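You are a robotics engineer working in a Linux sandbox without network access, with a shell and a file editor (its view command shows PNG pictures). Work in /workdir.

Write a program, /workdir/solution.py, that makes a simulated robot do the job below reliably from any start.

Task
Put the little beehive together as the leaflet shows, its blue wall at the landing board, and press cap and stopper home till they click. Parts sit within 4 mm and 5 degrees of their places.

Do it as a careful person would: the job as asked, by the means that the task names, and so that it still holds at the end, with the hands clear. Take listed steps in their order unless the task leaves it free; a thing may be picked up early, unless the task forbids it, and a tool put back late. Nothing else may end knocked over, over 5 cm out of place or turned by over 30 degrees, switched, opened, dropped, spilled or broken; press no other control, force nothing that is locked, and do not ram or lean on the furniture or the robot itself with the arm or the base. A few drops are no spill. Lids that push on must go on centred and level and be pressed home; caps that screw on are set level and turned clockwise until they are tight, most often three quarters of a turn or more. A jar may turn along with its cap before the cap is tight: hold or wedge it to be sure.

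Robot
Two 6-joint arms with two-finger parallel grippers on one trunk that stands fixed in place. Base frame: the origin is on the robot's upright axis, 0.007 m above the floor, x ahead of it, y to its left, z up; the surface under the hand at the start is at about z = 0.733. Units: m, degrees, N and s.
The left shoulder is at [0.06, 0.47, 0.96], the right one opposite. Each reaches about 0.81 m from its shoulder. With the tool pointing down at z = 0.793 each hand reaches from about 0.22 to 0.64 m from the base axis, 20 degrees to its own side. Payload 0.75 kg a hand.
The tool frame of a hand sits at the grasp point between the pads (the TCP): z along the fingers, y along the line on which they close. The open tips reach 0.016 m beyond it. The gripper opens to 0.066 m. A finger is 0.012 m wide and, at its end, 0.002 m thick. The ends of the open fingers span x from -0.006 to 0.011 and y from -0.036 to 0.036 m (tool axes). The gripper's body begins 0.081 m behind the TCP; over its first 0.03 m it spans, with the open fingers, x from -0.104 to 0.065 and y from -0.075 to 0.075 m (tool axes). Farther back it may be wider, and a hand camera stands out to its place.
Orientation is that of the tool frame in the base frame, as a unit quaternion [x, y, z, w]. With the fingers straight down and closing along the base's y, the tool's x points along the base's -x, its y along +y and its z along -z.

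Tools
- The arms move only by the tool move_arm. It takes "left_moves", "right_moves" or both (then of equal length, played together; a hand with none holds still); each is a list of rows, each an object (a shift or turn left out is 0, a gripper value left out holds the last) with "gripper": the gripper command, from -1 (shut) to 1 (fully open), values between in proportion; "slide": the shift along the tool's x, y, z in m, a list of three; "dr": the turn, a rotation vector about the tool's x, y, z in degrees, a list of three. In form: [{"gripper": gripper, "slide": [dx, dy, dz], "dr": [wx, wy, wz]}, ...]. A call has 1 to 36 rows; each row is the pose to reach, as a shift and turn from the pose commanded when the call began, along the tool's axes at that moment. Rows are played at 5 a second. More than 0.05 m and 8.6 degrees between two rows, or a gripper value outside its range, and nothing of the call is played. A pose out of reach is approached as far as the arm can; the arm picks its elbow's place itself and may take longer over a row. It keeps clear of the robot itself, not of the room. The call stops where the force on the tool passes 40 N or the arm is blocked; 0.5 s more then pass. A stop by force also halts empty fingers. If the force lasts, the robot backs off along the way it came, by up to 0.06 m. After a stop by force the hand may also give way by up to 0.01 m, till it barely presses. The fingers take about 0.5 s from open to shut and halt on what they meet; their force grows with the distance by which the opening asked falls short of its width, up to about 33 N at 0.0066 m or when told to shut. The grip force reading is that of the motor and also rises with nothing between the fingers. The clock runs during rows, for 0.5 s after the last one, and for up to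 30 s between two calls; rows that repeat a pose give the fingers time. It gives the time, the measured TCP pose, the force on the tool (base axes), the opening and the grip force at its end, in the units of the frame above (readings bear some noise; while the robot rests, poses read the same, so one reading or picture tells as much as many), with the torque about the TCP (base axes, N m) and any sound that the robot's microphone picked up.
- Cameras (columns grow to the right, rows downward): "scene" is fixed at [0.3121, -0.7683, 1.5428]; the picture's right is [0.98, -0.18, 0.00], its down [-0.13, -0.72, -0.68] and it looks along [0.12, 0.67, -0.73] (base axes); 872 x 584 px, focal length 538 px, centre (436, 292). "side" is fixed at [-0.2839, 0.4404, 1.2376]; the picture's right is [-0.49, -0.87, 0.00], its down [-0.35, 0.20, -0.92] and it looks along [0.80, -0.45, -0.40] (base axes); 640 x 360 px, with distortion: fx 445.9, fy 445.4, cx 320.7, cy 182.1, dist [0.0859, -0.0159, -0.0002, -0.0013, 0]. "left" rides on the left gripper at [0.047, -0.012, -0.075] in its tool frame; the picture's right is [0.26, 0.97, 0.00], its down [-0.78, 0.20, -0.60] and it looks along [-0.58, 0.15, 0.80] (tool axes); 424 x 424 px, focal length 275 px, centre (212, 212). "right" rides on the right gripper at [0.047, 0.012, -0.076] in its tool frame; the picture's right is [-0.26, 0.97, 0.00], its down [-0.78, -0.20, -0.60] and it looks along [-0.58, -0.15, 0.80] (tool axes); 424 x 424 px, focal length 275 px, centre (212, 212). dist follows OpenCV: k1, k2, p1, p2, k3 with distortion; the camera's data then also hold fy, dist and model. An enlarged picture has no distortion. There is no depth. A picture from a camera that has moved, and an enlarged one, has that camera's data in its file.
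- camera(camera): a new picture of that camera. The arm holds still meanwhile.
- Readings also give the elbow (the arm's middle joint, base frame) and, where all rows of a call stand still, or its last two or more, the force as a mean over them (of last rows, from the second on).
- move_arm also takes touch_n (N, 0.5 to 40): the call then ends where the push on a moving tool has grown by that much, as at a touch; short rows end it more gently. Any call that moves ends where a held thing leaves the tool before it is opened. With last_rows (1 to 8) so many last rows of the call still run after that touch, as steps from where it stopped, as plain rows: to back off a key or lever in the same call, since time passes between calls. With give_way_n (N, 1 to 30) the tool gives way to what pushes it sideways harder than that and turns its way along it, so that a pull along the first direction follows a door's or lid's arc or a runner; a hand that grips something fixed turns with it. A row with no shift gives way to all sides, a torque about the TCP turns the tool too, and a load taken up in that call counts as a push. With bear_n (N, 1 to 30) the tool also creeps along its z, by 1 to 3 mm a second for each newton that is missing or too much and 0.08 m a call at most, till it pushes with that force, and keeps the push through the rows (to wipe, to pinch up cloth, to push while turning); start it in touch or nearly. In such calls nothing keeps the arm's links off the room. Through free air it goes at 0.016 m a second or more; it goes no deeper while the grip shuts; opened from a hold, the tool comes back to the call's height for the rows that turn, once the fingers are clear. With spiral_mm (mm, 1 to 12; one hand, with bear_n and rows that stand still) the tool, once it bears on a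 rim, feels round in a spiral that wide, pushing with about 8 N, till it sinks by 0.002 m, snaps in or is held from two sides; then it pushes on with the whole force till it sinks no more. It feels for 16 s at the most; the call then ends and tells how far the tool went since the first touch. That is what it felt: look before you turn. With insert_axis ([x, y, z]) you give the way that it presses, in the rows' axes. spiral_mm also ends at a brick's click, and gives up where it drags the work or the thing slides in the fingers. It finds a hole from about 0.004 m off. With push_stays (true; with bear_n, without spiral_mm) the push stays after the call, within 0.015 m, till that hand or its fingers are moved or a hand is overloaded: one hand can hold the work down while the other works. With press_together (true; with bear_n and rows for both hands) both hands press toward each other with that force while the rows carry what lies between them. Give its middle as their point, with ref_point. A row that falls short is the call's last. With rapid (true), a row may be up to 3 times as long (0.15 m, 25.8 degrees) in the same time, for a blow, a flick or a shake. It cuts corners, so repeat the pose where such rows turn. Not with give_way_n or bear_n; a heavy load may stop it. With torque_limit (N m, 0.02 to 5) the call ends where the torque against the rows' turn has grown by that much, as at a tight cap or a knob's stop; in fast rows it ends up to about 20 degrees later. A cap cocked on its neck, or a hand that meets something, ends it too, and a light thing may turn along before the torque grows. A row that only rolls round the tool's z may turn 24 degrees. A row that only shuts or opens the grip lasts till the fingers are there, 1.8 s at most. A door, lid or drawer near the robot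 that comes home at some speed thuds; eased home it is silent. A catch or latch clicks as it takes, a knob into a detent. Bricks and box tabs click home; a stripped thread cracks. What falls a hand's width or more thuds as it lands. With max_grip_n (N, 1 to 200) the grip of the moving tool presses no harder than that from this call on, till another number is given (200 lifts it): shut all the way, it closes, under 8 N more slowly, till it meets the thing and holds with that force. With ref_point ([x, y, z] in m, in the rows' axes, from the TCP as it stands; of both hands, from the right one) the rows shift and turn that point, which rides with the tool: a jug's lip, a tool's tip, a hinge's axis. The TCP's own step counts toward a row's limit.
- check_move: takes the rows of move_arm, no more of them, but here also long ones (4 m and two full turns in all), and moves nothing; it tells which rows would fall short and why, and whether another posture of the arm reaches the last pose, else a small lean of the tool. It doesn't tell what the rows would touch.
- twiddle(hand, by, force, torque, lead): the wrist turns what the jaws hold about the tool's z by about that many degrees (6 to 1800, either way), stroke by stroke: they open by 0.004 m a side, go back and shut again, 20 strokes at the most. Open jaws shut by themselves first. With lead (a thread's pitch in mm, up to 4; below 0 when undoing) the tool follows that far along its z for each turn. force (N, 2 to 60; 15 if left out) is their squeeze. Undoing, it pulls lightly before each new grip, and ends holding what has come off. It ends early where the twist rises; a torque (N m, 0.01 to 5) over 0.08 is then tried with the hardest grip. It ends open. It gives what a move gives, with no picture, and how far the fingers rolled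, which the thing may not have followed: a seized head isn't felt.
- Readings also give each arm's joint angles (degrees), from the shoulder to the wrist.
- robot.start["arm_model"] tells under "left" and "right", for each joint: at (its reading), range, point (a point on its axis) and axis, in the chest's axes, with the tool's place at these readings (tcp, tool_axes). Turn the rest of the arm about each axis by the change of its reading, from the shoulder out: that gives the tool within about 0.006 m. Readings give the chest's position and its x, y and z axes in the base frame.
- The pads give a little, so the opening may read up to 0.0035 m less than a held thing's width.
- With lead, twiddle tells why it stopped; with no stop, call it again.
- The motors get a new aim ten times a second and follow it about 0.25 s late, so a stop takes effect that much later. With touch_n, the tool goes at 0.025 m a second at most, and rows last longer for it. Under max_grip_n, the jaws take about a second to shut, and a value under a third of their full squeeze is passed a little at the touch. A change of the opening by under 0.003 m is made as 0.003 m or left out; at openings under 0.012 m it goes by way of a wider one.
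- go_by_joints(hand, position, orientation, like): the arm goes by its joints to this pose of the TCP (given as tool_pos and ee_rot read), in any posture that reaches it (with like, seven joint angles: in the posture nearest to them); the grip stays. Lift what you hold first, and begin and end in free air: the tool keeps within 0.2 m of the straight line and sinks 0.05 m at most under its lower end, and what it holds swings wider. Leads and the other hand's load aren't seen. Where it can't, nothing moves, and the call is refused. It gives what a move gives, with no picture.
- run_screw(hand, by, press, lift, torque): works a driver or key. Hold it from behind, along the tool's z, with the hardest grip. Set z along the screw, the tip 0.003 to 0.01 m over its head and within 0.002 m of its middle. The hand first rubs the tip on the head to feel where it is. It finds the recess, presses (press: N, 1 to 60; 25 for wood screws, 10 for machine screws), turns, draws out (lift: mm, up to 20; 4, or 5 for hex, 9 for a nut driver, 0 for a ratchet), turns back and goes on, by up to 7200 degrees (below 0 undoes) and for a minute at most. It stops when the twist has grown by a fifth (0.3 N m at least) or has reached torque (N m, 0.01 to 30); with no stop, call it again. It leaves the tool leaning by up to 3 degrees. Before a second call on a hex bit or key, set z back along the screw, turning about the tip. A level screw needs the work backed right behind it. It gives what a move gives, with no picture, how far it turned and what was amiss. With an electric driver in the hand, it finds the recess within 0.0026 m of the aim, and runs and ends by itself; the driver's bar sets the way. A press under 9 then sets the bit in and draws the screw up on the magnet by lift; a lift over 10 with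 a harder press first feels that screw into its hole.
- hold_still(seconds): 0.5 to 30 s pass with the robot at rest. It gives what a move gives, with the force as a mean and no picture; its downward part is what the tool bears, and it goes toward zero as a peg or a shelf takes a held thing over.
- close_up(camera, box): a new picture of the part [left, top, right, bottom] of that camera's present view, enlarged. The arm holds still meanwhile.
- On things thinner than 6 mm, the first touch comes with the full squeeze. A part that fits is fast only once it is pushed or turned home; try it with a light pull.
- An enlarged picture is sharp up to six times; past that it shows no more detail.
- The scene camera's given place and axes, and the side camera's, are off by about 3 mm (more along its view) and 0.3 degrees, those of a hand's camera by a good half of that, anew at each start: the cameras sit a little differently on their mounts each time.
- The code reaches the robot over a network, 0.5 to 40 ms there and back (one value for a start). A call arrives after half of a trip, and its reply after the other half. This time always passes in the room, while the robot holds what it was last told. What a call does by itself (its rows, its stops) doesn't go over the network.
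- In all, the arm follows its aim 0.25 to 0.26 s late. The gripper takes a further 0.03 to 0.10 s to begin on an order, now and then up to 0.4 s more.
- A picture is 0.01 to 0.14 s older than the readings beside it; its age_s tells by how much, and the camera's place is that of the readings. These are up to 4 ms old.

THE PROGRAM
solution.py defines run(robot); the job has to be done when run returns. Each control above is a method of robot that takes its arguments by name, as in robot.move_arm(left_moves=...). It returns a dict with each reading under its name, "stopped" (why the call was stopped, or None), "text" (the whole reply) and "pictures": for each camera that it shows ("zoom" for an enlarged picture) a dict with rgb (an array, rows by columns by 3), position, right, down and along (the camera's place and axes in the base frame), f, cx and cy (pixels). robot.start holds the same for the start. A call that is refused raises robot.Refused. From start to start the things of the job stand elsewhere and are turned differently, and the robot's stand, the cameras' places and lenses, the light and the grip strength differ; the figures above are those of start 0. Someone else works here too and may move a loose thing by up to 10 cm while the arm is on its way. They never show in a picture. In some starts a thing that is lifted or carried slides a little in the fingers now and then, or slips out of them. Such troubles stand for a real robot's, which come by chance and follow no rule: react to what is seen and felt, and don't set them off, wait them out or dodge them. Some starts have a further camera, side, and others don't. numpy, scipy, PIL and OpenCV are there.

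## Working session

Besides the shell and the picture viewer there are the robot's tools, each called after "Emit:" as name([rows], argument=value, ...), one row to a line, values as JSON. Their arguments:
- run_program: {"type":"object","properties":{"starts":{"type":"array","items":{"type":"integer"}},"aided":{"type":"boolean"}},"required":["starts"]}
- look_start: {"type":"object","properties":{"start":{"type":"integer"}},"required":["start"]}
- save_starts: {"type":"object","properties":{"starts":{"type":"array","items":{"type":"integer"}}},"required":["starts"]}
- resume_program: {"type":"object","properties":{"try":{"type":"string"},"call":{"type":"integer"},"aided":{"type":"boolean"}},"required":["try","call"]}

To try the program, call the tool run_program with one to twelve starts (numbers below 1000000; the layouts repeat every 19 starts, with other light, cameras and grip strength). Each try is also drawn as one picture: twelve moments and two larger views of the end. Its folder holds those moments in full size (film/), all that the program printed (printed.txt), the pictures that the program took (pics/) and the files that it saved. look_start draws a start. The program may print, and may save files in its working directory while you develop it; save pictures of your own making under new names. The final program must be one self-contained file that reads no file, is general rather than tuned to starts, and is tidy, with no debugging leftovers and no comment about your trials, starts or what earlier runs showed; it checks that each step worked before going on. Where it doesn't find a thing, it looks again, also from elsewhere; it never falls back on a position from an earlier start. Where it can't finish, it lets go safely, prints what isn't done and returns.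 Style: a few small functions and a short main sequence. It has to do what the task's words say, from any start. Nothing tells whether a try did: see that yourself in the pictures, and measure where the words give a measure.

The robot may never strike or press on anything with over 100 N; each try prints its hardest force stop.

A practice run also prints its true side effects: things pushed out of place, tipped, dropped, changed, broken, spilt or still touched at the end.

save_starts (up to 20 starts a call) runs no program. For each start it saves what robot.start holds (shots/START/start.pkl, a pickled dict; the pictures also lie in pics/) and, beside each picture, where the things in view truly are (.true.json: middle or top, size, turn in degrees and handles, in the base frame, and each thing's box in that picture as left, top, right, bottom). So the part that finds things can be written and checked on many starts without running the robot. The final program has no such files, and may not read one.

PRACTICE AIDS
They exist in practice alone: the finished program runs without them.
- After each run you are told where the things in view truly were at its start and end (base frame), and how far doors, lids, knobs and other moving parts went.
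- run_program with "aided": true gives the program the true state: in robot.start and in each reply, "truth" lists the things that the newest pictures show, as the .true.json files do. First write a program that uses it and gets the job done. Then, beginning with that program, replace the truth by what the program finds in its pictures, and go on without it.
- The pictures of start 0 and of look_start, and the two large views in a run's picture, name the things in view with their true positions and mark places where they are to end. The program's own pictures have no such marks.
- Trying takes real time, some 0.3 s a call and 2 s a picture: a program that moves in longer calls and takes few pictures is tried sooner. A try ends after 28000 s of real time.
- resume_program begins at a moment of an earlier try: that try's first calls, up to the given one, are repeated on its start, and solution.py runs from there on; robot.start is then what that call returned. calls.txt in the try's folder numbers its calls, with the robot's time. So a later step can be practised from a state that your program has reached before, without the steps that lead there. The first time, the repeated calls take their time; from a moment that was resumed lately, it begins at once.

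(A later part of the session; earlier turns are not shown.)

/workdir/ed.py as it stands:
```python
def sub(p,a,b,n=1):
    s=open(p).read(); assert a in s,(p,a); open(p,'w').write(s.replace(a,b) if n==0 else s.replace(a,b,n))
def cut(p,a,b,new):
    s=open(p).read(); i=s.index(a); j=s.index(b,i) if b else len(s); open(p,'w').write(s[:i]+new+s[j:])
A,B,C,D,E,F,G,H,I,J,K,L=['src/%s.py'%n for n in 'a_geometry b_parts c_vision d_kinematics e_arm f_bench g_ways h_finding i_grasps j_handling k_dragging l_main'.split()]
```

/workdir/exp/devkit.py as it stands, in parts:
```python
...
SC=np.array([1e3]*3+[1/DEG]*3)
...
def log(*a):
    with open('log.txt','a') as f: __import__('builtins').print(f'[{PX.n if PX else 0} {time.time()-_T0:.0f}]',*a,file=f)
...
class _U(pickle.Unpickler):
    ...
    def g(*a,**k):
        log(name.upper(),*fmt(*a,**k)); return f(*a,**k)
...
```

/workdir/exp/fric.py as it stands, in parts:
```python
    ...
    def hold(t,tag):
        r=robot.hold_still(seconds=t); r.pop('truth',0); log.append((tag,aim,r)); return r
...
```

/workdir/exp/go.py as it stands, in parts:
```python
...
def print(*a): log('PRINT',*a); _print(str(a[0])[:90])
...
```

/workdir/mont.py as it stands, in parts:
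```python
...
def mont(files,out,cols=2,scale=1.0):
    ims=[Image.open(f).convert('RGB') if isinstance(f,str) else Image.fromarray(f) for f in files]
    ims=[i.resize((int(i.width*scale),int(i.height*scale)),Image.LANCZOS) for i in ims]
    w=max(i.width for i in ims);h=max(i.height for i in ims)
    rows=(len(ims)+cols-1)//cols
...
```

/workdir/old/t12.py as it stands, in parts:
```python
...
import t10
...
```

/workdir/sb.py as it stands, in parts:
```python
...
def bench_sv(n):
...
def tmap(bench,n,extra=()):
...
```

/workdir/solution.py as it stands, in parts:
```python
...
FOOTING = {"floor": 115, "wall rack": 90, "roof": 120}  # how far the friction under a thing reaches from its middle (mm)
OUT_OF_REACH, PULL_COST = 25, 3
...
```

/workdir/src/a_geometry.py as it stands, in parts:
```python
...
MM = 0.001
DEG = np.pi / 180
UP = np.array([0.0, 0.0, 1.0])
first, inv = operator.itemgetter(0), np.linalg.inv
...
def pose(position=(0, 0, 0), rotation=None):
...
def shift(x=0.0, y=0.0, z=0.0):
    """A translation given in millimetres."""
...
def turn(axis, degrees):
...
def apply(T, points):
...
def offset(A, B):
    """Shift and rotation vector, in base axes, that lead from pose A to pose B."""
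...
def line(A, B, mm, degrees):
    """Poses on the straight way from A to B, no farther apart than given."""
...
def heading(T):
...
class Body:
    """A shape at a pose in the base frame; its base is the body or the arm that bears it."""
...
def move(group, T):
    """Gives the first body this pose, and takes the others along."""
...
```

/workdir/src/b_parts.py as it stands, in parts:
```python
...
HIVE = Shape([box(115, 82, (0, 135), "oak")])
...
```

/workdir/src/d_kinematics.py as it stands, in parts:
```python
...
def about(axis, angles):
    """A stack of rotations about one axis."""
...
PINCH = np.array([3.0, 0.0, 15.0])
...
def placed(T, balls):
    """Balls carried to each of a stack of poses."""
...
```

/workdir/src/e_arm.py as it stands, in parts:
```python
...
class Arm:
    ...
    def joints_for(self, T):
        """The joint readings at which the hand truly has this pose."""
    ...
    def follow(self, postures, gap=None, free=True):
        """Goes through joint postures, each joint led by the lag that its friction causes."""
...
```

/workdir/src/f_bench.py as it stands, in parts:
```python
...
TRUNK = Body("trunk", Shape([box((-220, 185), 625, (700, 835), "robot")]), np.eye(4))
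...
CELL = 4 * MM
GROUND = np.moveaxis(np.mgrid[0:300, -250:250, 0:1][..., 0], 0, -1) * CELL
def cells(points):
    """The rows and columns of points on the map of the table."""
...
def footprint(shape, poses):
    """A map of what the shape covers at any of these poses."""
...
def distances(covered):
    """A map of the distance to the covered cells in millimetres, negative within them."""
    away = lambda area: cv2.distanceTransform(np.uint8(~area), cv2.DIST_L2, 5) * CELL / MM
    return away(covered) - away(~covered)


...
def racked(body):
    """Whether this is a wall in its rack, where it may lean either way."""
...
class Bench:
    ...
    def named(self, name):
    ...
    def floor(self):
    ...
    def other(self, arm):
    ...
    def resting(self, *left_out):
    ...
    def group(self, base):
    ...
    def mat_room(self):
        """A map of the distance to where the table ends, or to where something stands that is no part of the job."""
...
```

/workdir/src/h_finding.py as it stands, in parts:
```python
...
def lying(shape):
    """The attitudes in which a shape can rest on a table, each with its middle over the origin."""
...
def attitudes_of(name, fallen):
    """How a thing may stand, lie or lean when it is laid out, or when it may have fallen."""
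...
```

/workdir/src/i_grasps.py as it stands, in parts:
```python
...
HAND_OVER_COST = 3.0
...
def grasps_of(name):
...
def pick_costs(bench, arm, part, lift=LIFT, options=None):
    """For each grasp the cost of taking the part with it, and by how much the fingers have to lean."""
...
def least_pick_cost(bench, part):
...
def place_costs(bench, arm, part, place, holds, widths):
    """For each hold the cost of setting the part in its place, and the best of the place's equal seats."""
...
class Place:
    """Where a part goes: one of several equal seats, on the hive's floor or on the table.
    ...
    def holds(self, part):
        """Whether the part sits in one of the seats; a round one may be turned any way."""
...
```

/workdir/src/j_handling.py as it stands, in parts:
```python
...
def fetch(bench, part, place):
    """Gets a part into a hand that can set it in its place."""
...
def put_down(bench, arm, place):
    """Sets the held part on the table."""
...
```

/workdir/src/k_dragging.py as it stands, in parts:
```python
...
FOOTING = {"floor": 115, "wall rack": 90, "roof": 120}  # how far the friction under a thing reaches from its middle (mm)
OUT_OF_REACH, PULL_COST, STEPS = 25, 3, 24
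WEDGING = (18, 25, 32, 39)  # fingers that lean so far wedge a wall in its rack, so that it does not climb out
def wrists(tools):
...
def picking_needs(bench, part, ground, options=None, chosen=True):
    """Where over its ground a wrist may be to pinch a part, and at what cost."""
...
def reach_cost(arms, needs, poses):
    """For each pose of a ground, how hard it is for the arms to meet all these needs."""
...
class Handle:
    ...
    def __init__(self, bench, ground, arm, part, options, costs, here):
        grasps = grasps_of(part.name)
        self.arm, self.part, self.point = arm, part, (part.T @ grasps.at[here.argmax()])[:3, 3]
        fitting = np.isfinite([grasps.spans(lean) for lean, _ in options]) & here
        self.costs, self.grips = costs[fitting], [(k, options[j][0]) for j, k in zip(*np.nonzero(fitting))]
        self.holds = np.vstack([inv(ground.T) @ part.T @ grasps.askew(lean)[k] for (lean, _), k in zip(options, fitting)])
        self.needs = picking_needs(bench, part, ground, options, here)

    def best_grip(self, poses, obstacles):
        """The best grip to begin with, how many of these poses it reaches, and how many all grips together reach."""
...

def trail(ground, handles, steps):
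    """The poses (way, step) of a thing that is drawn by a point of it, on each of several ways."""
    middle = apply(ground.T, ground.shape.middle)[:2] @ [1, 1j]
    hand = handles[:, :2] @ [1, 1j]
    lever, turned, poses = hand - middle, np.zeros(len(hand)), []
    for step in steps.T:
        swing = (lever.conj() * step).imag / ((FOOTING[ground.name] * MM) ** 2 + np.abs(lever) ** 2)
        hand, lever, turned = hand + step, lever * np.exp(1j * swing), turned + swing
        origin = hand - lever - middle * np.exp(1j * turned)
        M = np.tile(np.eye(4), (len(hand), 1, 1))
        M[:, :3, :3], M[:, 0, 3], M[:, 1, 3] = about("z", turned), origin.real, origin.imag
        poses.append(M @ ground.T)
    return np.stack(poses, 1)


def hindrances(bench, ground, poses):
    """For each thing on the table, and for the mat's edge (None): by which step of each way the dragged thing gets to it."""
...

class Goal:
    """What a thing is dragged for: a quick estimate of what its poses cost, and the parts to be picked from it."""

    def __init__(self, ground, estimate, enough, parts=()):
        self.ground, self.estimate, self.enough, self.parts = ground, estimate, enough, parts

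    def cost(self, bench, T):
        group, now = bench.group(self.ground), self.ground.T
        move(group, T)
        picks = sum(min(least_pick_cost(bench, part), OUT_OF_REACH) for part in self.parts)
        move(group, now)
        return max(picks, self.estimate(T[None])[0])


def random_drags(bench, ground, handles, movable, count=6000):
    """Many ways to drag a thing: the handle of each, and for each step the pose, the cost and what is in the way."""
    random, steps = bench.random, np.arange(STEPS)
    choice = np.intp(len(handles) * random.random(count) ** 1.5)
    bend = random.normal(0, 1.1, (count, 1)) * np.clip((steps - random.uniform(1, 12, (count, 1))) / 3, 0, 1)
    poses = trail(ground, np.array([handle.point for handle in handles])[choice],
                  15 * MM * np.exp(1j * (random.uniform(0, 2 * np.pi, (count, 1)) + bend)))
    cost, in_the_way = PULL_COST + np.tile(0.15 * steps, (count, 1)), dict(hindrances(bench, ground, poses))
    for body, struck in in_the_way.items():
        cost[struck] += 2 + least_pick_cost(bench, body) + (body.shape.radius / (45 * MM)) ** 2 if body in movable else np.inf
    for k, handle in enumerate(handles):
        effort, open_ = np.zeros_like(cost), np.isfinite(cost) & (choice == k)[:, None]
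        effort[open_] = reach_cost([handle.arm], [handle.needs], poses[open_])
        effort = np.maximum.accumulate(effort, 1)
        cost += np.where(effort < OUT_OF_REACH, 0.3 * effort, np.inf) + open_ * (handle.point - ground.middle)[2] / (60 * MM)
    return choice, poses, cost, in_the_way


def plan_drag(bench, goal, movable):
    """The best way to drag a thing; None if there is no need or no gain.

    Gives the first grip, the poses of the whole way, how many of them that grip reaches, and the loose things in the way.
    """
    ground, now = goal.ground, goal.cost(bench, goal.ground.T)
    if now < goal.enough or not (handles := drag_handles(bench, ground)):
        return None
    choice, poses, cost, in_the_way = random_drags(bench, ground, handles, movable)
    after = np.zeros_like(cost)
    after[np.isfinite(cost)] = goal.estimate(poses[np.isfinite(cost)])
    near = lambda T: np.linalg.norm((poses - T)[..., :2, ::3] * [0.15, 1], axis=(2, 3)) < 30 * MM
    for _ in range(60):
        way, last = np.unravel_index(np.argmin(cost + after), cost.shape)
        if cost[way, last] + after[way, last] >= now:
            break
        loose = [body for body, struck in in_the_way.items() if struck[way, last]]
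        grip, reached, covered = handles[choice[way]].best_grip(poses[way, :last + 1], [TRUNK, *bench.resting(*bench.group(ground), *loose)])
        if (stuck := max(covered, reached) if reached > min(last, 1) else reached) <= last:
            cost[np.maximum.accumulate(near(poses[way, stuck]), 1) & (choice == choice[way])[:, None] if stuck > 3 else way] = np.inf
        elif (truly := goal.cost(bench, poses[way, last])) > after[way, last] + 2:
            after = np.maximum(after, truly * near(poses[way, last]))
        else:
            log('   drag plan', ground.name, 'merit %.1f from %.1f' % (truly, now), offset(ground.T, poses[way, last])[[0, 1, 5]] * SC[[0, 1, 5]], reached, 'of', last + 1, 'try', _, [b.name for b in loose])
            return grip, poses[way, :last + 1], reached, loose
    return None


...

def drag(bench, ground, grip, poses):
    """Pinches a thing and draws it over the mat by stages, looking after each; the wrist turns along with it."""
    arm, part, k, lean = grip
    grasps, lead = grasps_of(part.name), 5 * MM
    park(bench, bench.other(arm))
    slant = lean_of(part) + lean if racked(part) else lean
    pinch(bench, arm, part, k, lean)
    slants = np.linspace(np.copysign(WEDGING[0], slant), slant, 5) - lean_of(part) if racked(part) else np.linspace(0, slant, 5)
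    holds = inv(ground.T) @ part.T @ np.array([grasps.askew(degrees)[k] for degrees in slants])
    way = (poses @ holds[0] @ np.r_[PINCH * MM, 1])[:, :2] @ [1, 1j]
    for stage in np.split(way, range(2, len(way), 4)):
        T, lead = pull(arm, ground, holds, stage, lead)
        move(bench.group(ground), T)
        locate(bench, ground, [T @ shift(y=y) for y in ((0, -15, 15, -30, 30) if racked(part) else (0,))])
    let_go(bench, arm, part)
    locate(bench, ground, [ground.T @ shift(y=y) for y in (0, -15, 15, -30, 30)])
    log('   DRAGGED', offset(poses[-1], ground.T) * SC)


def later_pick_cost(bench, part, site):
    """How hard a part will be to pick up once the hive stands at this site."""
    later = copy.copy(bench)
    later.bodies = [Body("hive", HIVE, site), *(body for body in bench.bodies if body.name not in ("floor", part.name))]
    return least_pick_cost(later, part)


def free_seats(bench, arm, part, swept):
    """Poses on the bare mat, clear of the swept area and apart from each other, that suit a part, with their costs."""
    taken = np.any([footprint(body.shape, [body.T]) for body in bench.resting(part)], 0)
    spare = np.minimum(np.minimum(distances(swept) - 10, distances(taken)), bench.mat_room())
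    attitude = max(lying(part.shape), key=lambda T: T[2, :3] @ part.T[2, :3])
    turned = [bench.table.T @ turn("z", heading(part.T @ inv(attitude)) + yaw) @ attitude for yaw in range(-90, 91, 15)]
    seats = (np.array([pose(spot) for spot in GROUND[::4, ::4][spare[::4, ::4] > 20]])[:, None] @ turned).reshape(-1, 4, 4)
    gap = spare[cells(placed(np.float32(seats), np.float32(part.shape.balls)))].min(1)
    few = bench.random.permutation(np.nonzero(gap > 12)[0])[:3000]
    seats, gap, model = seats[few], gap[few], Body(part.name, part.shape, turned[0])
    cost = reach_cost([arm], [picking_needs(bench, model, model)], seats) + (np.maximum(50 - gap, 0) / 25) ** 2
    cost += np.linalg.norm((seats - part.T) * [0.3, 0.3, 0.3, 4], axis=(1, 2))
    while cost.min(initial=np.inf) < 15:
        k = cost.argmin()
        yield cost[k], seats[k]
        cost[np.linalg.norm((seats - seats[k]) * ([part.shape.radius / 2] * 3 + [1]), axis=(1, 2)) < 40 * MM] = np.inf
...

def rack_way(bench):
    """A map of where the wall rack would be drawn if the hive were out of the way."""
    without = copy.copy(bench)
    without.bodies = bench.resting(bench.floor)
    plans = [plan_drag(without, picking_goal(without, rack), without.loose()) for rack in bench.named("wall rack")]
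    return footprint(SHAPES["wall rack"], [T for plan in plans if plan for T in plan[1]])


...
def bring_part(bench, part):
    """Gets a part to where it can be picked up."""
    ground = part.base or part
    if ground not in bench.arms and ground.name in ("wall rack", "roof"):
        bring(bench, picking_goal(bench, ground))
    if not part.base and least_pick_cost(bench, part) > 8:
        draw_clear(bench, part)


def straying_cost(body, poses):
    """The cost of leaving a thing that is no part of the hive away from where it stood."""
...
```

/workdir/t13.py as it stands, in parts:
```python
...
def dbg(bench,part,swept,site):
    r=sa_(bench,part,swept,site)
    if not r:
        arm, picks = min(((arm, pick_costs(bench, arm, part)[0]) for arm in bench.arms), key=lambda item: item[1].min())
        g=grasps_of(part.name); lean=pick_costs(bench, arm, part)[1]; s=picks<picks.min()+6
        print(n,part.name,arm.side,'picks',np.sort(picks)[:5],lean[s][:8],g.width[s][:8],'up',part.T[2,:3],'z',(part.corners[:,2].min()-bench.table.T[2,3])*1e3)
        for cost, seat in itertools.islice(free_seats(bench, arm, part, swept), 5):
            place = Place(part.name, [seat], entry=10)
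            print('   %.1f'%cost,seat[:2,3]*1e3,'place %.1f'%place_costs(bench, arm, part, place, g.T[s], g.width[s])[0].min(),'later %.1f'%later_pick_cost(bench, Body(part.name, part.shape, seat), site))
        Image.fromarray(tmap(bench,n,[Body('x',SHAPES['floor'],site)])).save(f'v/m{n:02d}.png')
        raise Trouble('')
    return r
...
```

View /workdir/v/a.jpg

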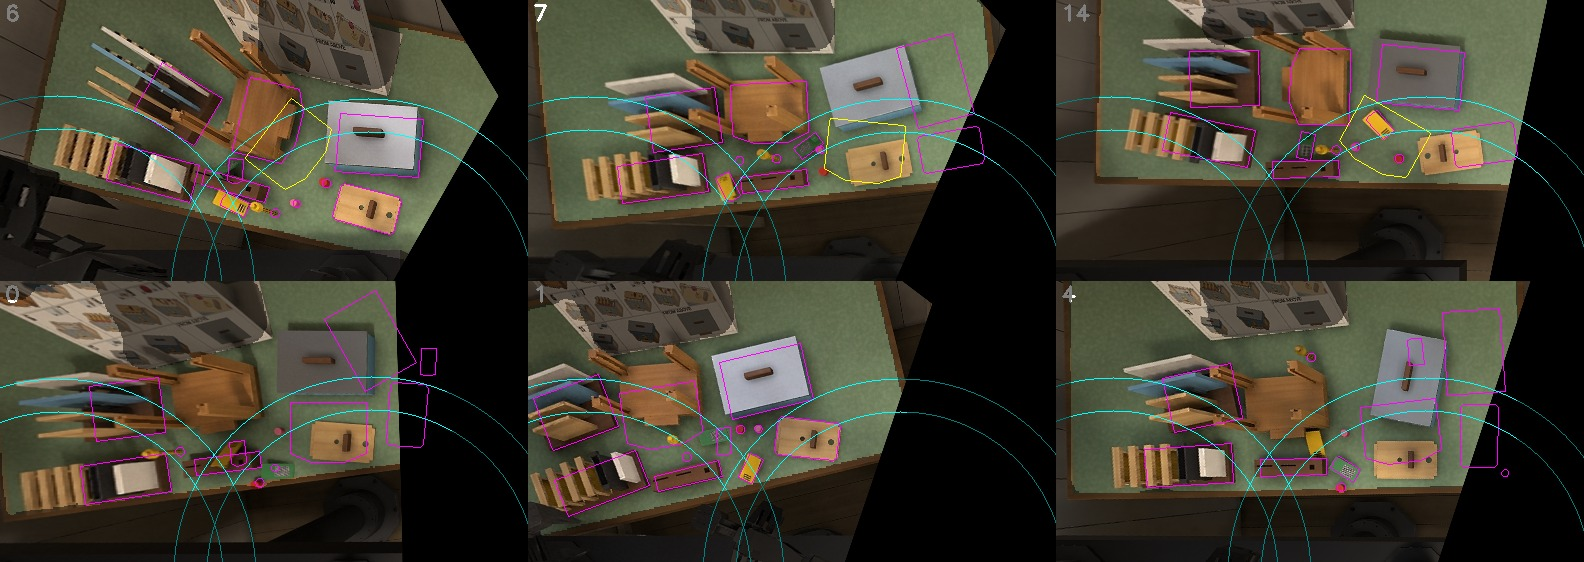

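```bash
cd /workdir && cp -r src old/src_ctx7a && cat > /tmp/e.py <<'E'
from ed import *
sub(F,'cv2.DIST_L2, 5) * CELL / MM','cv2.DIST_L2, 5).clip(0, 999) * CELL / MM')
sub(K,'self.arm, self.part, self.point = arm, part, (part.T @ grasps.at[here.argmax()])[:3, 3]','self.arm, self.part, self.point = arm, part, (inv(ground.T) @ part.T @ grasps.at[here.argmax()])[:3, 3]')
cut(K,'def trail(','class Goal','''def spots(poses, points):
    """Where over the table these points of a stack of frames are, as complex numbers."""
    return ((poses[..., :2, :3] @ points[..., None])[..., 0] + poses[..., :2, 3]) @ [1, 1j]


def drawn(ground, poses, points, steps):
    """The poses that a thing comes to when a point of it is drawn by a short step."""
    hand = spots(poses, points)
    lever = hand - spots(poses, ground.shape.middle)
    swing = (lever.conj() * steps).imag / ((FOOTING[ground.name] * MM) ** 2 + np.abs(lever) ** 2)
    origin, M = hand * (1 - np.exp(1j * swing)) + steps, np.zeros_like(poses) + np.eye(4)
    M[..., :3, :3], M[..., 0, 3], M[..., 1, 3] = about("z", swing), origin.real, origin.imag
    return M @ poses


def trail(ground, point, steps):
    return np.array(list(itertools.accumulate(steps, lambda T, step: drawn(ground, T, point, step), initial=ground.T))[1:])


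class Hindrances:
    """The things on the table and the mat's edge (None), as a dragged thing meets them, with the price of each."""

    def __init__(self, bench, ground, movable):
        rim = GROUND[np.abs(distances(footprint(ground.shape, [ground.T])) + 4) < 0.1]
        rim = rim[np.unique(rim // (16 * MM), axis=0, return_index=True)[1]] + ground.T[:3, 3] * UP
        self.rim = np.float32(np.pad(apply(inv(ground.T), rim), ((0, 0), (0, 1))))
        self.bodies = [None, *(body for body in bench.resting(*bench.group(ground)) if not body.base)]
        maps = [distances(footprint(body.shape, [body.T])) if body else bench.mat_room() for body in self.bodies]
        self.maps = np.int8(np.clip(np.stack(maps, -1), -99, 99))
        self.prices = np.array([2 + min(least_pick_cost(bench, body), BARRED) + (body.shape.radius / (45 * MM)) ** 2
                                if body in movable else BARRED for body in self.bodies])
        self.elbow_room = [40 if body in movable and body.shape.radius < 0.1 else 0 for body in self.bodies]
        self.at_first = self.gaps(ground.T)

    def gaps(self, poses):
        return self.maps[cells(placed(np.float32(poses), self.rim))].min(-2)

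    def met(self, poses, step):
        """Which of them are in the way to these poses, and which would be too near if the thing stayed there."""
        gaps = self.gaps(poses)
        return gaps < np.minimum(self.at_first - 4 + step, 16), gaps < np.minimum(self.at_first - 4, self.elbow_room)


def spread_drags(ground, handles, hindrances, random):
    """Grows the ways to drag a thing step by step. Gives for each pose its handle, its way, its cost and what has to go."""
    choice = np.repeat(np.arange(len(handles)), 10)
    poses, course = np.tile(ground.T, (len(choice), 1, 1)), np.arange(len(choice)) * 36 * DEG
    struck, ways = np.zeros((len(choice), 1), bool), np.zeros((len(choice), STEPS), int)
    points, effort, seen = np.array([handle.point for handle in handles]), np.zeros(len(choice)), np.zeros(0)
    toil = PULL_COST + (points - ground.shape.middle)[choice, 2] / (60 * MM)
    for step in range(STEPS):
        k = np.repeat(np.arange(len(choice)), 3)
        choice, course, effort, ways = choice[k], course[k] + random.normal(0, 0.3, len(k)), effort[k], ways[k]
        poses = drawn(ground, poses[k], points[choice], 15 * MM * np.exp(1j * course))
        middles, (passing, staying) = spots(poses, ground.shape.middle), hindrances.met(poses, step)
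        pushing = np.cos(course - np.angle(middles - spots(poses, points[choice])))
        struck, toil = struck[k] | passing, toil[k] + 0.15 + 0.3 * np.maximum(pushing, 0)
        marks = np.c_[middles.real / 0.012, middles.imag / 0.012, np.arctan2(poses[:, 1, 0], poses[:, 0, 0]) / 0.1]
        marks = np.rint(np.c_[marks, choice, struck @ hindrances.prices / 5]) @ 200.0 ** np.arange(5)
        k = np.argsort(toil + 0.3 * effort)
        k = k[np.unique(marks[k], return_index=True)[1]]
        k = random.permutation(k[(struck[k] @ hindrances.prices < BARRED) & ~np.isin(marks[k], seen)])[:5000]
        for j, handle in enumerate(handles):
            mine = k[choice[k] == j]
            effort[mine] = np.maximum(effort[mine], reach_cost([handle.arm], [handle.needs], poses[mine]))
        k = k[effort[k] < OUT_OF_REACH]
        choice, course, effort, ways, poses, struck, toil = (values[k] for values in (choice, course, effort, ways, poses, struck, toil))
        ways[:, step:], seen = len(seen) + np.arange(len(k))[:, None], np.r_[seen, marks[k]]
        yield poses, choice, ways, toil + 0.3 * effort + (struck | staying[k]) @ hindrances.prices, struck | staying[k]


''')
sub(K,'OUT_OF_REACH, PULL_COST, STEPS = 25, 3, 24','OUT_OF_REACH, PULL_COST, BARRED, STEPS = 25, 3, 500, 26')
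cut(K,'def random_drags','def plan_drag','')
cut(K,'    choice, poses, cost, in_the_way = random_drags','def drag(','''    hindrances = Hindrances(bench, ground, movable)
    poses, choice, ways, cost, struck = map(np.concatenate, zip(*spread_drags(ground, handles, hindrances, bench.random)))
    after = goal.estimate(poses)
    near = lambda k: np.linalg.norm((poses - poses[k])[:, :2, ::3] * [0.15, 1], axis=(1, 2)) < 22 * MM
    for _ in range(120):
        if (cost + after).min(initial=now) >= now:
            break
        end = np.argmin(cost + after)
        way, loose = np.unique(ways[end]), list(itertools.compress(hindrances.bodies, struck[end]))
        grip, reached, covered = handles[choice[end]].best_grip(poses[way], [TRUNK, *bench.resting(*bench.group(ground), *loose)])
        if (stuck := max(covered, reached) if reached > 1 else reached) < len(way):
            cost[(near(way[stuck])[ways] if stuck > 2 else ways == way[stuck]).any(1) & (choice == choice[end])] = np.inf
        elif (truly := goal.cost(bench, poses[end])) > after[end] + 2:
            after = np.maximum(after, truly * near(end))
        else:
            log('   drag plan', ground.name, 'merit %.1f from %.1f' % (truly, now), offset(ground.T, poses[end])[[0, 1, 5]] * SC[[0, 1, 5]], reached, 'of', len(way), 'try', _, len(poses), [b.name for b in loose])
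            return grip, poses[way], reached, loose
    return None


def pull(arm, ground, holds, stage, lead):
    """Takes the finger tips through some spots, by the first of the holds that reaches; gives where the thing should get to."""
    start, handle = spots(arm.T, PINCH * MM), apply(holds[0], PINCH * MM)
    steps = np.diff([start, *stage])
    ahead = start - spots(ground.T, handle) + lead * steps / np.abs(steps)
    tools = np.array([pose((at.real, at.imag, -MM)) for at in ahead]) @ trail(ground, handle, steps) @ holds[:, None]
    tools = tools[np.argmin(np.maximum(np.linalg.norm(wrists(tools) - arm.shoulder, axis=2).max(1), 0.59))]
    arm.follow([arm.joints_for(T) for a, b in zip([arm.T, *tools], tools) for T in line(a, b, 8, 4)], free=False)
    log('   pulled', arm.force, 'gap', arm.gap, 'lead', lead * 1e3, 'short', np.round((stage[-1] - spots(arm.T, PINCH * MM)) * 1e3))
    arm.follow([arm.q], free=False)
    end = spots(arm.T, PINCH * MM)
    short = ((stage[-1] - end) * abs(steps[-1]) / steps[-1]).real
    return trail(ground, handle, np.full(4, (end - start) / 4))[-1], np.clip(lead + 0.8 * short, 0, 25 * MM)


''')
sub(K,"way = (poses @ holds[0] @ np.r_[PINCH * MM, 1])[:, :2] @ [1, 1j]","way = spots(poses @ holds[0], PINCH * MM)")
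E
PYTHONPATH=$PYTHONPATH:/workdir python3 /tmp/e.py; ./par t5.py | sed 's/ z[0-9]* lean/ l/; s/ try 0//; s/merit //'
```

```text
0 44s d 0.46 white 0>inf | rack 0 0 
    floor 15.0 [ -86 -345 -6] 26 of 26 1869  [crow 0] [roof FAILS] 
    floor 172.3 [-41 -20 22] 6 of 6 269  [yellow slide FAILS] 
    floor 270.2 [ 0 -54 18] 6 of 6 132  [cap 1] right floor l 0 
    floor 257.9 [-4 9 3] 1 of 1 139  right floor l 0 
    floor 209.4 [-9 10 -2] 1 of 1 121  left floor l 0 
    floor 205.0 [-3 12 3] 1 of 1 159  left floor l 0 
    floor 192.1 [-5 -5 4] 1 of 1 185  right floor l 0 
    floor 16.9 [ -24 -334 -25] 26 of 26 979  [roof FAILS] 
    floor 82.0 [ -8 -22 -5] 2 of 2 307  [yell 2] right floor l 0 
    floor 71.9 [ -5 -10 -3] 1 of 1 279  [cap 1] right floor l 0 
    floor 66.4 [ -5 -12 -3] 1 of 1 240  right floor l 0 
    floor 15.5 [ -36 -241 30] 20 of 20 5385  [roof FAILS] 
    floor 12.9 [ -52 -284 -22] 24 of 24 4382  [roof FAILS] 
    floor 12.9 [ -50 -280 -35] 21 of 21 8094  [roof FAILS] 
    floor 12.7 [ -51 -264 -38] 22 of 22 7718  [roof 9] [cap 1] right end wall l 0
1 17s d 0.54 rack 0 0 
    floor 42.1 [-41 19 12] 4 of 4 218  [cage 0] [green slide FAILS] 
    floor 43.4 [-40 16 11] 4 of 4 118  [cage 0] left floor l 0 
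    floor 25.3 [-59 -65 -20] 8 of 8 344  [cage 0] [gree 2] left floor l 0 
    draw roof [-61 -35]
2 14s d 0.50 yello 0>6 | rack 29 6 
    wall rack 6.3 [-26 194 -84] 10 of 21 try 1 6271  
    wall rack 9.3 [-52 21 -18] 5 of 5 3594  left end wall l 18 
    wall rack 0.0 [27 -7 12] 3 of 3 2003  right wall rack l 0
3 12s d 0.44 rack 23 0 
    wall rack 6.7 [-17 -99 54] 13 of 13 4580  
    floor 12.8 [ -86 -302 20] 24 of 24 3121  [roof 0] right floor l 0 
    wall rack 7.4 [ -4 -79 42] 10 of 10 5142  left end wall l 18 
    wall rack 0.0 [ 9 57 -42] 9 of 9 253  left wall rack l 0
4 12s d 0.44 cage inf>1 | rack 0 0 
    floor 12.8 [ -84 -351 1] 26 of 26 1438  [crow 0] [roof 1] [yell 1] [cap 2] right floor l 0
5 21s d 0.43 rack 137 67 
    wall rack 5.7 [ 0 114 -62] 14 of 14 7862  
    floor 14.9 [-169 -144 -77] 25 of 25 1961  [cage 0] [stop 0] [yell 0] [cap 1] right floor l 0 
    wall rack 5.6 [ -3 126 -67] 15 of 15 8218  left end wall l 18
6 19s d 0.47 rack 27 14 
    wall rack 5.5 [ 0 100 -59] 13 of 13 8690  
    floor 26.1 [-68 -74 -26] 10 of 10 1261  [green slide FAILS] 
    floor 17.0 [ -83 -181 -60] 20 of 20 320  [roof 0] [stop 0] right floor l 0 
    wall rack 5.5 [ -8 108 -55] 13 of 13 10602  left end wall l 18 
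    draw yellow slide [-22 12] 
    wall rack 0.0 [ 2 -84 41] 10 of 10 1587  left wall rack l 0
7 27s d 0.48 rack 0 0 
    floor 14.3 [-118 -262 -10] 26 of 26 2397  [crow 0] [roof 3] [stop 0] [green slide FAILS] 
    floor 351.3 [ 56 -187 7] 18 of 18 try 1 145  right floor l 10 
    floor 15.0 [-151 -181 -30] 19 of 19 1899  [crow 1] [roof FAILS] 
    floor 211.6 [ -1 -48 -17] 5 of 5 154  right floor l 0 
    floor 57.2 [-51 -16 -15] 5 of 5 106  [cap 6] [green slide FAILS] right floor l 0 
    floor 42.7 [-27 -15 -15] 4 of 4 45  [gree 3] right floor l 0 
    floor 16.5 [-76 -1 17] 7 of 7 1654  [cap 1] right floor l 0
8 17s d 0.46 rack 28 14 
    wall rack 3.5 [-25 17 14] 3 of 3 8186  
    floor 18.8 [-124 -282 -60] 26 of 26 2756  [crow 0] [roof 2] [cap 1] right floor l 0 
    wall rack 3.5 [-28 1 14] 3 of 3 8751  left blue wall l 18
9 16s d 0.44 rack 12 18 
    wall rack 6.8 [-46 -84 -14] 4 of 7 6294  
    floor 12.9 [ -43 -321 30] 26 of 26 3826  [roof 0] right floor l 0 
    wall rack 6.6 [-48 -88 -16] 4 of 7 6456  right blue wall l 18 
    wall rack 0.0 [ 10 56 -10] 21 of 21 1366  left wall rack l 25
10 18s d 0.45 rack 29 14 
    wall rack 6.3 [-20 26 13] 3 of 3 7196  
    floor 13.0 [ -57 -214 -35] 18 of 18 4118  [crow 0] [roof 1] right floor l 0 
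    wall rack 6.2 [-21 24 14] 3 of 3 7419  left blue wall l 18
11 22s d 0.42 end w inf>0 | rack 150 75 
    wall rack 163.0 [ 63 48 -36] 10 of 10 try 2 179  
    floor 12.7 [-164 -202 21] 20 of 20 3294  [roof 0] [yell 1] right floor l 0 
    wall rack 192.3 [ 63 44 -36] 9 of 9 try 3 149  left end wall l 39 
    wall rack 147.4 [13 6 -9] 2 of 2 try 2 90  left end wall l 25 
    wall rack 134.5 [ 3 7 -5] 1 of 1 try 1 43  left end wall l 32 
    wall rack 118.5 [-3 12 -3] 1 of 1 16  left end wall l 32 
    wall rack 100.0 [ 4 10 -4] 1 of 1 try 3 57  left blue wall l 32 
    wall rack 80.4 [ -5 27 -14] 3 of 3 try 2 13  left blue wall l 32 
    wall rack 48.8 [-7 19 -9] 2 of 2 try 2 15  left blue wall l 18 
    wall rack 31.4 [-8 -7 4] 1 of 1 try 1 8  left blue wall l -18
12 14s d 0.45 rack 0 0 
    floor 13.0 [ -16 -113 -29] 11 of 11 3703  [yell 1] [stop 1] right floor l 0
13 15s d 0.47 rack 0 0 
    floor 15.6 [ -74 -286 -59] 26 of 26 2540  [crow 0] [roof 1] [cage 0] [cap 1] right floor l 0
14 40s d 0.51 end w 2>inf | rack 135 50 
    wall rack 56.7 [ -2 -115 31] 8 of 10 try 1 109  
    floor 21.4 [-129 -216 66] 26 of 26 2877  [crow 0] [roof FAILS] 
    floor 262.2 [-87 -50 -5] 7 of 7 255  [yell 0] [cage 0] [gree 1] [cap 1] right floor l 0 
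    floor 251.0 [-3 -9 3] 1 of 1 73  [cage 0] right floor l 0 
    wall rack 54.5 [ -7 -114 32] 10 of 10 119  left end wall l 18 
    wall rack 40.7 [ 1 -7 5] 1 of 1 try 2 49  left end wall l 18 
    wall rack 15.7 [-32 4 13] 3 of 3 57  left blue wall l 18 
    floor 14.7 [ -66 -191 69] 23 of 23 5804  [roof FAILS] 
    floor 236.9 [-1 8 -4] 1 of 1 22  right floor l 0 
    floor 197.7 [-4 -6 4] 1 of 1 12  [cage 0] right floor l 0 
    floor 14.8 [ -62 -172 72] 22 of 22 7842  [roof FAILS] 
    floor 20.7 [ -47 -109 -13] 10 of 10 7003  [roof 11] [cage 0] [yell 1] [stop 0] [cap 2] right white wall l 0
15 18s d 0.43 rack 26 0 
    wall rack 5.5 [ 42 101 -48] 12 of 12 6326  
    floor 12.6 [ -71 -130 10] 11 of 11 4987  [gree 0] [cage 0] right floor l 0 
    wall rack 5.5 [ 30 106 -41] 12 of 12 6072  left end wall l 18 
    wall rack 0.0 [-23 -81 42] 10 of 10 2135  left wall rack l 0
16 17s d 0.45 rack 28 14 
    wall rack 3.9 [ 2 -23 14] 3 of 3 9512  
    floor 13.2 [-162 -223 -26] 20 of 20 2388  [crow 0] [roof 0] [gree 0] [cap 1] right floor l 0 
    wall rack 3.9 [ 3 -23 14] 3 of 3 8867  left end wall l 18
17 21s d 0.43 rack 29 13 
    wall rack 0.7 [-25 13 14] 3 of 3 9364  
    floor 12.8 [ -91 -266 3] 21 of 21 2119  [crow 0] [roof 1] [gree 1] [cap 2] right floor l 0 
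    wall rack 0.8 [-28 -1 13] 3 of 3 10727  left end wall l 18
18 14s d 0.49 rack 166 75 
    wall rack 168.1 [-49 -59 32] 6 of 8 try 2 185  
    floor 17.7 [ -80 -110 -63] 18 of 18 3771  right floor l 10 
    wall rack 200.2 [-37 -37 32] 7 of 7 try 1 124  left end wall l 39 
    wall rack 138.4 [-10 -11 9] 2 of 2 103  left end wall l 18 
    wall rack 14.0 [-66 -62 39] 9 of 10 370  left end wall l 18
```

```bash
cd /workdir && cat > /tmp/e.py <<'E'
from ed import *
sub(K,'''    choice = np.repeat(np.arange(len(handles)), 10)
    poses, course = np.tile(ground.T, (len(choice), 1, 1)), np.arange(len(choice)) * 36 * DEG
''','''    choice = np.repeat(np.arange(len(handles)), 12)
    poses, course = np.tile(ground.T, (len(choice), 1, 1)), np.arange(len(choice)) * 30 * DEG
''')
sub(K,'k = np.repeat(np.arange(len(choice)), 3)','k = np.repeat(np.arange(len(choice)), 12000 // max(len(choice), 1))')
sub(K,'random.normal(0, 0.3, len(k))','random.normal(0, 0.35, len(k))')
cut(K,'        marks = np.c_[middles.real','        k = np.argsort(toil','''        yaws, prices = np.arctan2(poses[:, 1, 0], poses[:, 0, 0]), struck @ hindrances.prices
        marks = np.c_[middles.real, middles.imag, yaws, course, choice, prices] / [0.01, 0.01, 0.08, 1.5, 1, 5]
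        marks = np.rint(marks) @ 200.0 ** np.arange(6)
''')
sub(K,'k[(struck[k] @ hindrances.prices < BARRED) & ~np.isin(marks[k], seen)])[:5000]','k[(prices[k] < BARRED) & ~np.isin(marks[k], seen)])[:4000]')
sub(K,'np.minimum(self.at_first - 4 + step, 16)','np.minimum(self.at_first - 4 + step / 2, 12)')
E
PYTHONPATH=$PYTHONPATH:/workdir python3 /tmp/e.py
sed -i 's/itertools.islice(free_seats(bench, arm, part, swept), 5)/itertools.islice(free_seats(bench, arm, part, swept), 0,40,5)/' t13.py
(python3 t13.py 6 7 1 > /tmp/a.txt 2>&1 & python3 t12.py 11 18 14 > /tmp/b.txt 2>&1; wait; cat /tmp/a.txt /tmp/b.txt)
```

```text
7 green slide right picks [1.2 1.8 inf inf inf] [ 0. -5.] [15.7 15.7] up [ 0.3 -0.9  0. ] z -3.374718970068691
11 ['3', '3', 'inf', '4'] 
    wall rack merit 145.8 from 232.7 [ 53 43 -40] 9 of 9 try 5 3832  left end wall z90 lean 32 
    wall rack merit 118.3 from 145.8 [ 7 13 -9] 2 of 2 try 16 4649  left end wall z90 lean 18 
    wall rack merit 36.1 from 118.3 [ 3 67 -31] 7 of 7 try 10 4497  left blue wall z95 lean 25
18 ['1', '1', '1', '1'] 
    wall rack merit 9.4 from 277.0 [-240 -208 25] 6 of 26 try 0 9754  [cap 1] left end wall z90 lean 39 
    wall rack merit 9.8 from 233.0 [-186 -161 66] 16 of 23 try 0 19304  left end wall z90 lean 18
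14 ['1', '0', '0', '0'] 
    wall rack merit 7.9 from 157.8 [ -7 225 -72] 5 of 23 try 0 4154  left end wall z90 lean 18 
    wall rack merit 7.8 from 232.8 [ -4 186 -52] 19 of 19 try 0 3075  left end wall z90 lean 25
```

```bash
cd /workdir && cat > t14.py <<'E'
exec(open('t5.py').read().split("for n in map")[0])
np.set_printoptions(precision=1)
bench=bench_sv(6); part=bench.named('green slide')[0]; arm=bench.arms[1]; site=shift(-68,-74)@bench.floor.T@turn('z',-26); swept=footprint(bench.floor.shape,[site,bench.floor.T])
for a in bench.arms:
  picks=pick_costs(bench,a,part)[0]; g=grasps_of(part.name); s=picks<picks.min()+6; print(a.side,picks.min(),s.sum())
  for cost, seat in itertools.islice(free_seats(bench, a, part, swept), 0,40,6):
    place = Place(part.name, [seat], entry=10)
    print('   %.1f'%cost,seat[:2,3]*1e3,'place %.1f'%place_costs(bench, a, part, place, g.T[s], g.width[s])[0].min(),'later %.1f'%later_pick_cost(bench, Body(part.name, part.shape, seat), site))
E
python3 t14.py
```

```text
left 0.21400808896650933 22
   1.7 [609.1 306.8] place 0.8 later 0.0
   1.9 [661.2 345.1] place inf later 0.0
   1.9 [629.2 377.1] place inf later 0.0
   2.0 [696.4 366.9] place 1.8 later 0.0
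   2.1 [615.7 425.4] place inf later 0.0
   2.2 [483.8 448.8] place inf later 0.0
   2.2 [566.9 319.6] place 0.7 later 0.0
right 0.03346082572600351 32
   1.9 [ 344.8 -315.8] place inf later 0.0
   2.5 [ 310.4 -678.2] place inf later 0.0
   2.7 [ 321.1 -717.2] place 1.6 later 0.0
   2.8 [ 383.5 -637.8] place 0.3 later 0.0
   3.1 [ 600.8 -715.8] place 0.5 later 0.0
   3.5 [ 431.5 -669.8] place 0.3 later 0.0
   4.1 [ 295.7 -582.6] place 0.9 later 0.1
```

```bash
cd /workdir && cat > /tmp/e.py <<'E'
from ed import *
cut(K,'class Goal','def plan_drag','''def later_pick_cost(bench, part, site):
    """How hard a part will be to pick up once the hive stands at this site."""
    later = copy.copy(bench)
    later.bodies = [Body("hive", HIVE, site), *(body for body in bench.bodies if body.name not in ("floor", part.name))]
    return least_pick_cost(later, part)


class Goal:
    """What a thing is dragged for: a quick estimate of what its poses cost, and a check of the pose that it has."""

    def __init__(self, ground, estimate, enough, check=lambda: 0):
        self.ground, self.estimate, self.enough, self.check = ground, estimate, enough, check

    def cost(self, bench, T):
        group, now = bench.group(self.ground), self.ground.T
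        move(group, T)
        checked = self.check()
        move(group, now)
        return max(checked, self.estimate(T[None])[0])


''')
sub(K,'min(initial=now) >= now:','min(initial=now) >= 0.9 * now:')
s=open(K).read(); i=s.rindex('def later_pick_cost'); j=s.index('def rack_way')
open(K,'w').write(s[:i]+'''# ---------------------------------------------------------------- making room

def free_seats(bench, arm, part, attitude, swept):
    """Poses on the bare mat, clear of the swept area and apart from each other, that suit a part, with their costs."""
    taken = np.any([footprint(body.shape, [body.T]) for body in bench.resting(part)], 0)
    spare = np.minimum(np.minimum(distances(swept) - 10, distances(taken)), bench.mat_room())
    turned = [bench.table.T @ turn("z", heading(part.T @ inv(attitude)) + yaw) @ attitude for yaw in range(-90, 91, 15)]
    seats = (np.array([pose(spot) for spot in GROUND[::4, ::4][spare[::4, ::4] > 20]])[:, None] @ turned).reshape(-1, 4, 4)
    gap = spare[cells(placed(np.float32(seats), np.float32(part.shape.balls)))].min(1)
    few = bench.random.permutation(np.nonzero(gap > 12)[0])[:3000]
    seats, gap, model = seats[few], gap[few], Body(part.name, part.shape, turned[0])
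    cost = reach_cost([arm], [picking_needs(bench, model, model)], seats) + (np.maximum(50 - gap, 0) / 25) ** 2
    cost += np.linalg.norm((seats - part.T) * [0.3, 0.3, 0.3, 4], axis=(1, 2))
    for _ in range(30):
        if cost.min(initial=np.inf) < 15:
            k = cost.argmin()
            yield cost[k], seats[k]
            cost[np.linalg.norm((seats - seats[k]) * ([part.shape.radius / 2] * 3 + [1]), axis=(1, 2)) < 40 * MM] = np.inf


def waiting_place(bench, part, swept, site):
    """The spot on the table from which a part can best be fetched later, with the cost of putting it there."""
    grasps, best = grasps_of(part.name), (np.inf, None)
    attitudes = [max(lying(part.shape), key=lambda T: T[2, :3] @ part.T[2, :3]), attitudes_of(part.name, fallen=False)[0]]
    builder = min(bench.arms, key=lambda arm: np.linalg.norm(arm.shoulder - site[:3, 3]))
    for arm in [part.base] if part.base in bench.arms else [builder, bench.other(builder)]:
        holds, widths, picks = ((arm.hold[None], np.array([arm.gap]), np.zeros(1)) if arm.held is part
                                else (grasps.T, grasps.width, pick_costs(bench, arm, part)[0]))
        picks += HAND_OVER_COST * (arm is not builder)
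        few = picks < picks.min() + 6
        for cost, seat in itertools.chain(*(free_seats(bench, arm, part, attitude, swept) for attitude in attitudes)):
            if cost + picks.min() < best[0]:
                place = Place(part.name, [seat], entry=10)
                cost += (picks[few] + place_costs(bench, arm, part, place, holds[few], widths[few])[0]).min()
                if cost < best[0]:
                    best = min(best, (cost + later_pick_cost(bench, Body(part.name, part.shape, seat), site), place), key=first)
    return best


def set_aside(bench, part, swept, site):
    """Gets a loose thing out of the swept area and out of the hive's shadow; tells whether it was moved."""
    cost, place = waiting_place(bench, part, swept, site)
    if part.name == "roof" and not part.base and cost > 8:
        goal, away = picking_goal(bench, part, site), distances(swept)
        overlap = lambda poses: np.maximum(20 - away[cells(placed(np.float32(poses), np.float32(part.shape.balls)))].min(1), 0)
        if bring(bench, Goal(part, lambda poses: goal.estimate(poses) + 2 * overlap(poses), 10, goal.check), swept):
            return True
    if place:
        put_down(bench, fetch(bench, part, place), place)
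    return place is not None


def fetch_hemmed_in(bench, swept, site):
    """Moves the loose parts that would be much harder to get at once the hive stands at this site."""
    for part in bench.loose():
        if later_pick_cost(bench, part, site) > least_pick_cost(bench, part) + 5:
            set_aside(bench, part, swept, site)


def bring(bench, goal, reserved=False):
    """Drags a thing, in as many pulls as are of use, to where its pose has the least cost; tells whether it was moved."""
    ground, movable, moved = goal.ground, bench.loose(), False
    for _ in range(8):
        if not (plan := plan_drag(bench, goal, movable)):
            break
        grip, poses, reached, loose = plan
        swept, site = footprint(ground.shape, poses) | reserved, poses[-1] if ground is bench.floor else bench.floor.T
        for part in sorted(loose, key=lambda body: (body.shape.radius < 0.1, body.name == "roof", least_pick_cost(bench, body))):
            if not set_aside(bench, part, swept, site):
                movable.remove(part)
                break
        else:
            if ground is bench.floor:
                fetch_hemmed_in(bench, swept, site)
            drag(bench, ground, grip, poses[:reached])
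            moved = True
    return moved


def picking_goal(bench, ground, site):
    """To get at the roof, or at all the walls in their rack, with the hive at this site."""
    parts = bench.group(ground)[1:] or [ground]
    needs = [picking_needs(bench, part, ground) for part in parts]
    ground.home = ground.T if ground.home is None else ground.home
    return Goal(ground, lambda poses: reach_cost(bench.arms, needs, poses) + racked(parts[0]) * straying_cost(ground, poses), 10,
                lambda: sum(min(later_pick_cost(bench, part, site), OUT_OF_REACH) for part in parts))


'''+s[j:])
sub(K,'picking_goal(without, rack)','picking_goal(without, rack, np.eye(4))')
sub(K,'bring(bench, picking_goal(bench, ground))','bring(bench, picking_goal(bench, ground, bench.floor.T))')
E
PYTHONPATH=$PYTHONPATH:/workdir python3 /tmp/e.py; cat > p5 <<'E'
./par t5.py | sed 's/ z[0-9]* lean/ l/; s/ try 0 [0-9]*//; s/merit //' | grep -v "wall rack.*[0-9] *$" -c >/dev/null; cat /tmp/a.txt /tmp/b.txt | grep -v "^    wall rack.* try [0-9]* [0-9]* *$" | sed 's/ z[0-9]* lean/ l/; s/ try 0 [0-9]*//; s/merit //'
E
chmod +x p5; ./p5
```

```text
0 27s d 0.47 rack 0 0 
    floor 16.0 [ -81 -315 -12] 26 of 26  [crow 0] 
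    roof 46.2 [ 44 -173 -6] 14 of 14  [crow 0] right roof l -25 [cap 1] right floor z118 lean 0 
    roof 4.4 [-62 -4 -7] 5 of 5  right roof l -25
1 21s d 0.52 rack 0 0 
    floor 23.6 [-92 4 -57] 10 of 17  [cage 0] [gree 1] left floor l 0 
    floor 23.1 [-32 49 -30] 8 of 8  left floor l 0 
    draw roof [-61 -35]
2 25s d 0.50 yello 0>6 | rack 30 15 
    wall rack 7.4 [-53 6 -21] 6 of 6  right end wall l 18 
    wall rack 0.0 [24 -3 6] 2 of 2  right wall rack l 0
3 27s d 0.43 rack 28 7 
    floor 12.7 [ -98 -279 19] 23 of 23  [roof 0] right floor l 0 
    wall rack 6.9 [ -6 -69 40] 9 of 9  left end wall l 18 
    wall rack 0.0 [ 1 44 -33] 7 of 7  left wall rack l 0
4 15s d 0.44 cage inf>1 | rack 0 0 
    floor 13.1 [ -78 -347 5] 26 of 26  [crow 0] [roof 2] [yell 1] [cap 2] right floor l 0
5 36s d 0.53 rack 27 3 
    floor 16.7 [-137 -86 -35] 14 of 14  [cage 0] [stop 0] [yellow slide FAILS] 
    floor 30.3 [-101 -47 39] 13 of 13  [cap 1] right floor l 0 
    wall rack 5.7 [ 3 105 -63] 14 of 14  left end wall l 18 
    wall rack 0.0 [-18 -82 60] 13 of 13  left wall rack l 0
6 31s d 0.47 rack 29 10 
    floor 18.8 [-112 -97 16] 13 of 13  [stop 0] [cap 1] right floor l 0 
    wall rack 5.6 [ -5 98 -55] 12 of 12  left end wall l 18 
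    draw yellow slide [-22 12] 
    wall rack 0.0 [ -5 -73 45] 10 of 10  left wall rack l 0
7 27s d 0.48 roof 4>0 | rack 0 0 
    floor 13.8 [-116 -338 -3] 26 of 26  [crow 0] 
    roof 80.4 [ 71 -163 -2] 13 of 13  [crow 0] right roof l -25 [green slide FAILS] 
    floor 147.5 [ -24 -287 -57] 26 of 26  right floor l 0 
    floor 14.6 [-70 -71 23] 9 of 9  right floor l 0 
    draw roof [-35 -61]
8 29s d 0.46 rack 27 14 
    floor 14.5 [-126 -339 8] 26 of 26  [crow 0] [roof 2] right floor l 0 
    wall rack 3.4 [-27 11 14] 3 of 3  left blue wall l 18
9 35s d 0.44 rack 30 16 
    floor 13.1 [ -42 -262 -30] 20 of 20  [roof 0] right floor l 0 
    wall rack 6.1 [-55 -91 -18] 4 of 8  right blue wall l 18 
    wall rack 0.0 [ -5 29 -10] 3 of 3  left wall rack l 10./par: line 4:  8581 Killed                     python3 $1 10 11 12 13 14 15 16 17 18 > /tmp/b.txt 2>&1
```

```bash
cd /workdir && free -m; cat > t15.py <<'E'
from sb import *
ims=[]
for n in map(int,sys.argv[1:]):
    b=bench_sv(n); im=tmap(b,n); x,y=np.mgrid[0.95:0.1:-1/S,0.65:-0.95:-1/S]; on=(b.mat_room()>0)[cells(np.dstack([x,y]))]
    im[on,2]=np.minimum(im[on,2].astype(int)+90,255); ims.append(im)
os.remove('v/a.jpg'); mont(ims,'v/a.jpg',3,1)
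E
python3 t15.py 0 7 14 1 5 11
```

```text
               total        used        free      shared  buff/cache   available
Mem:            3984         332        3616          13         262        3651
Swap:              0           0           0
```

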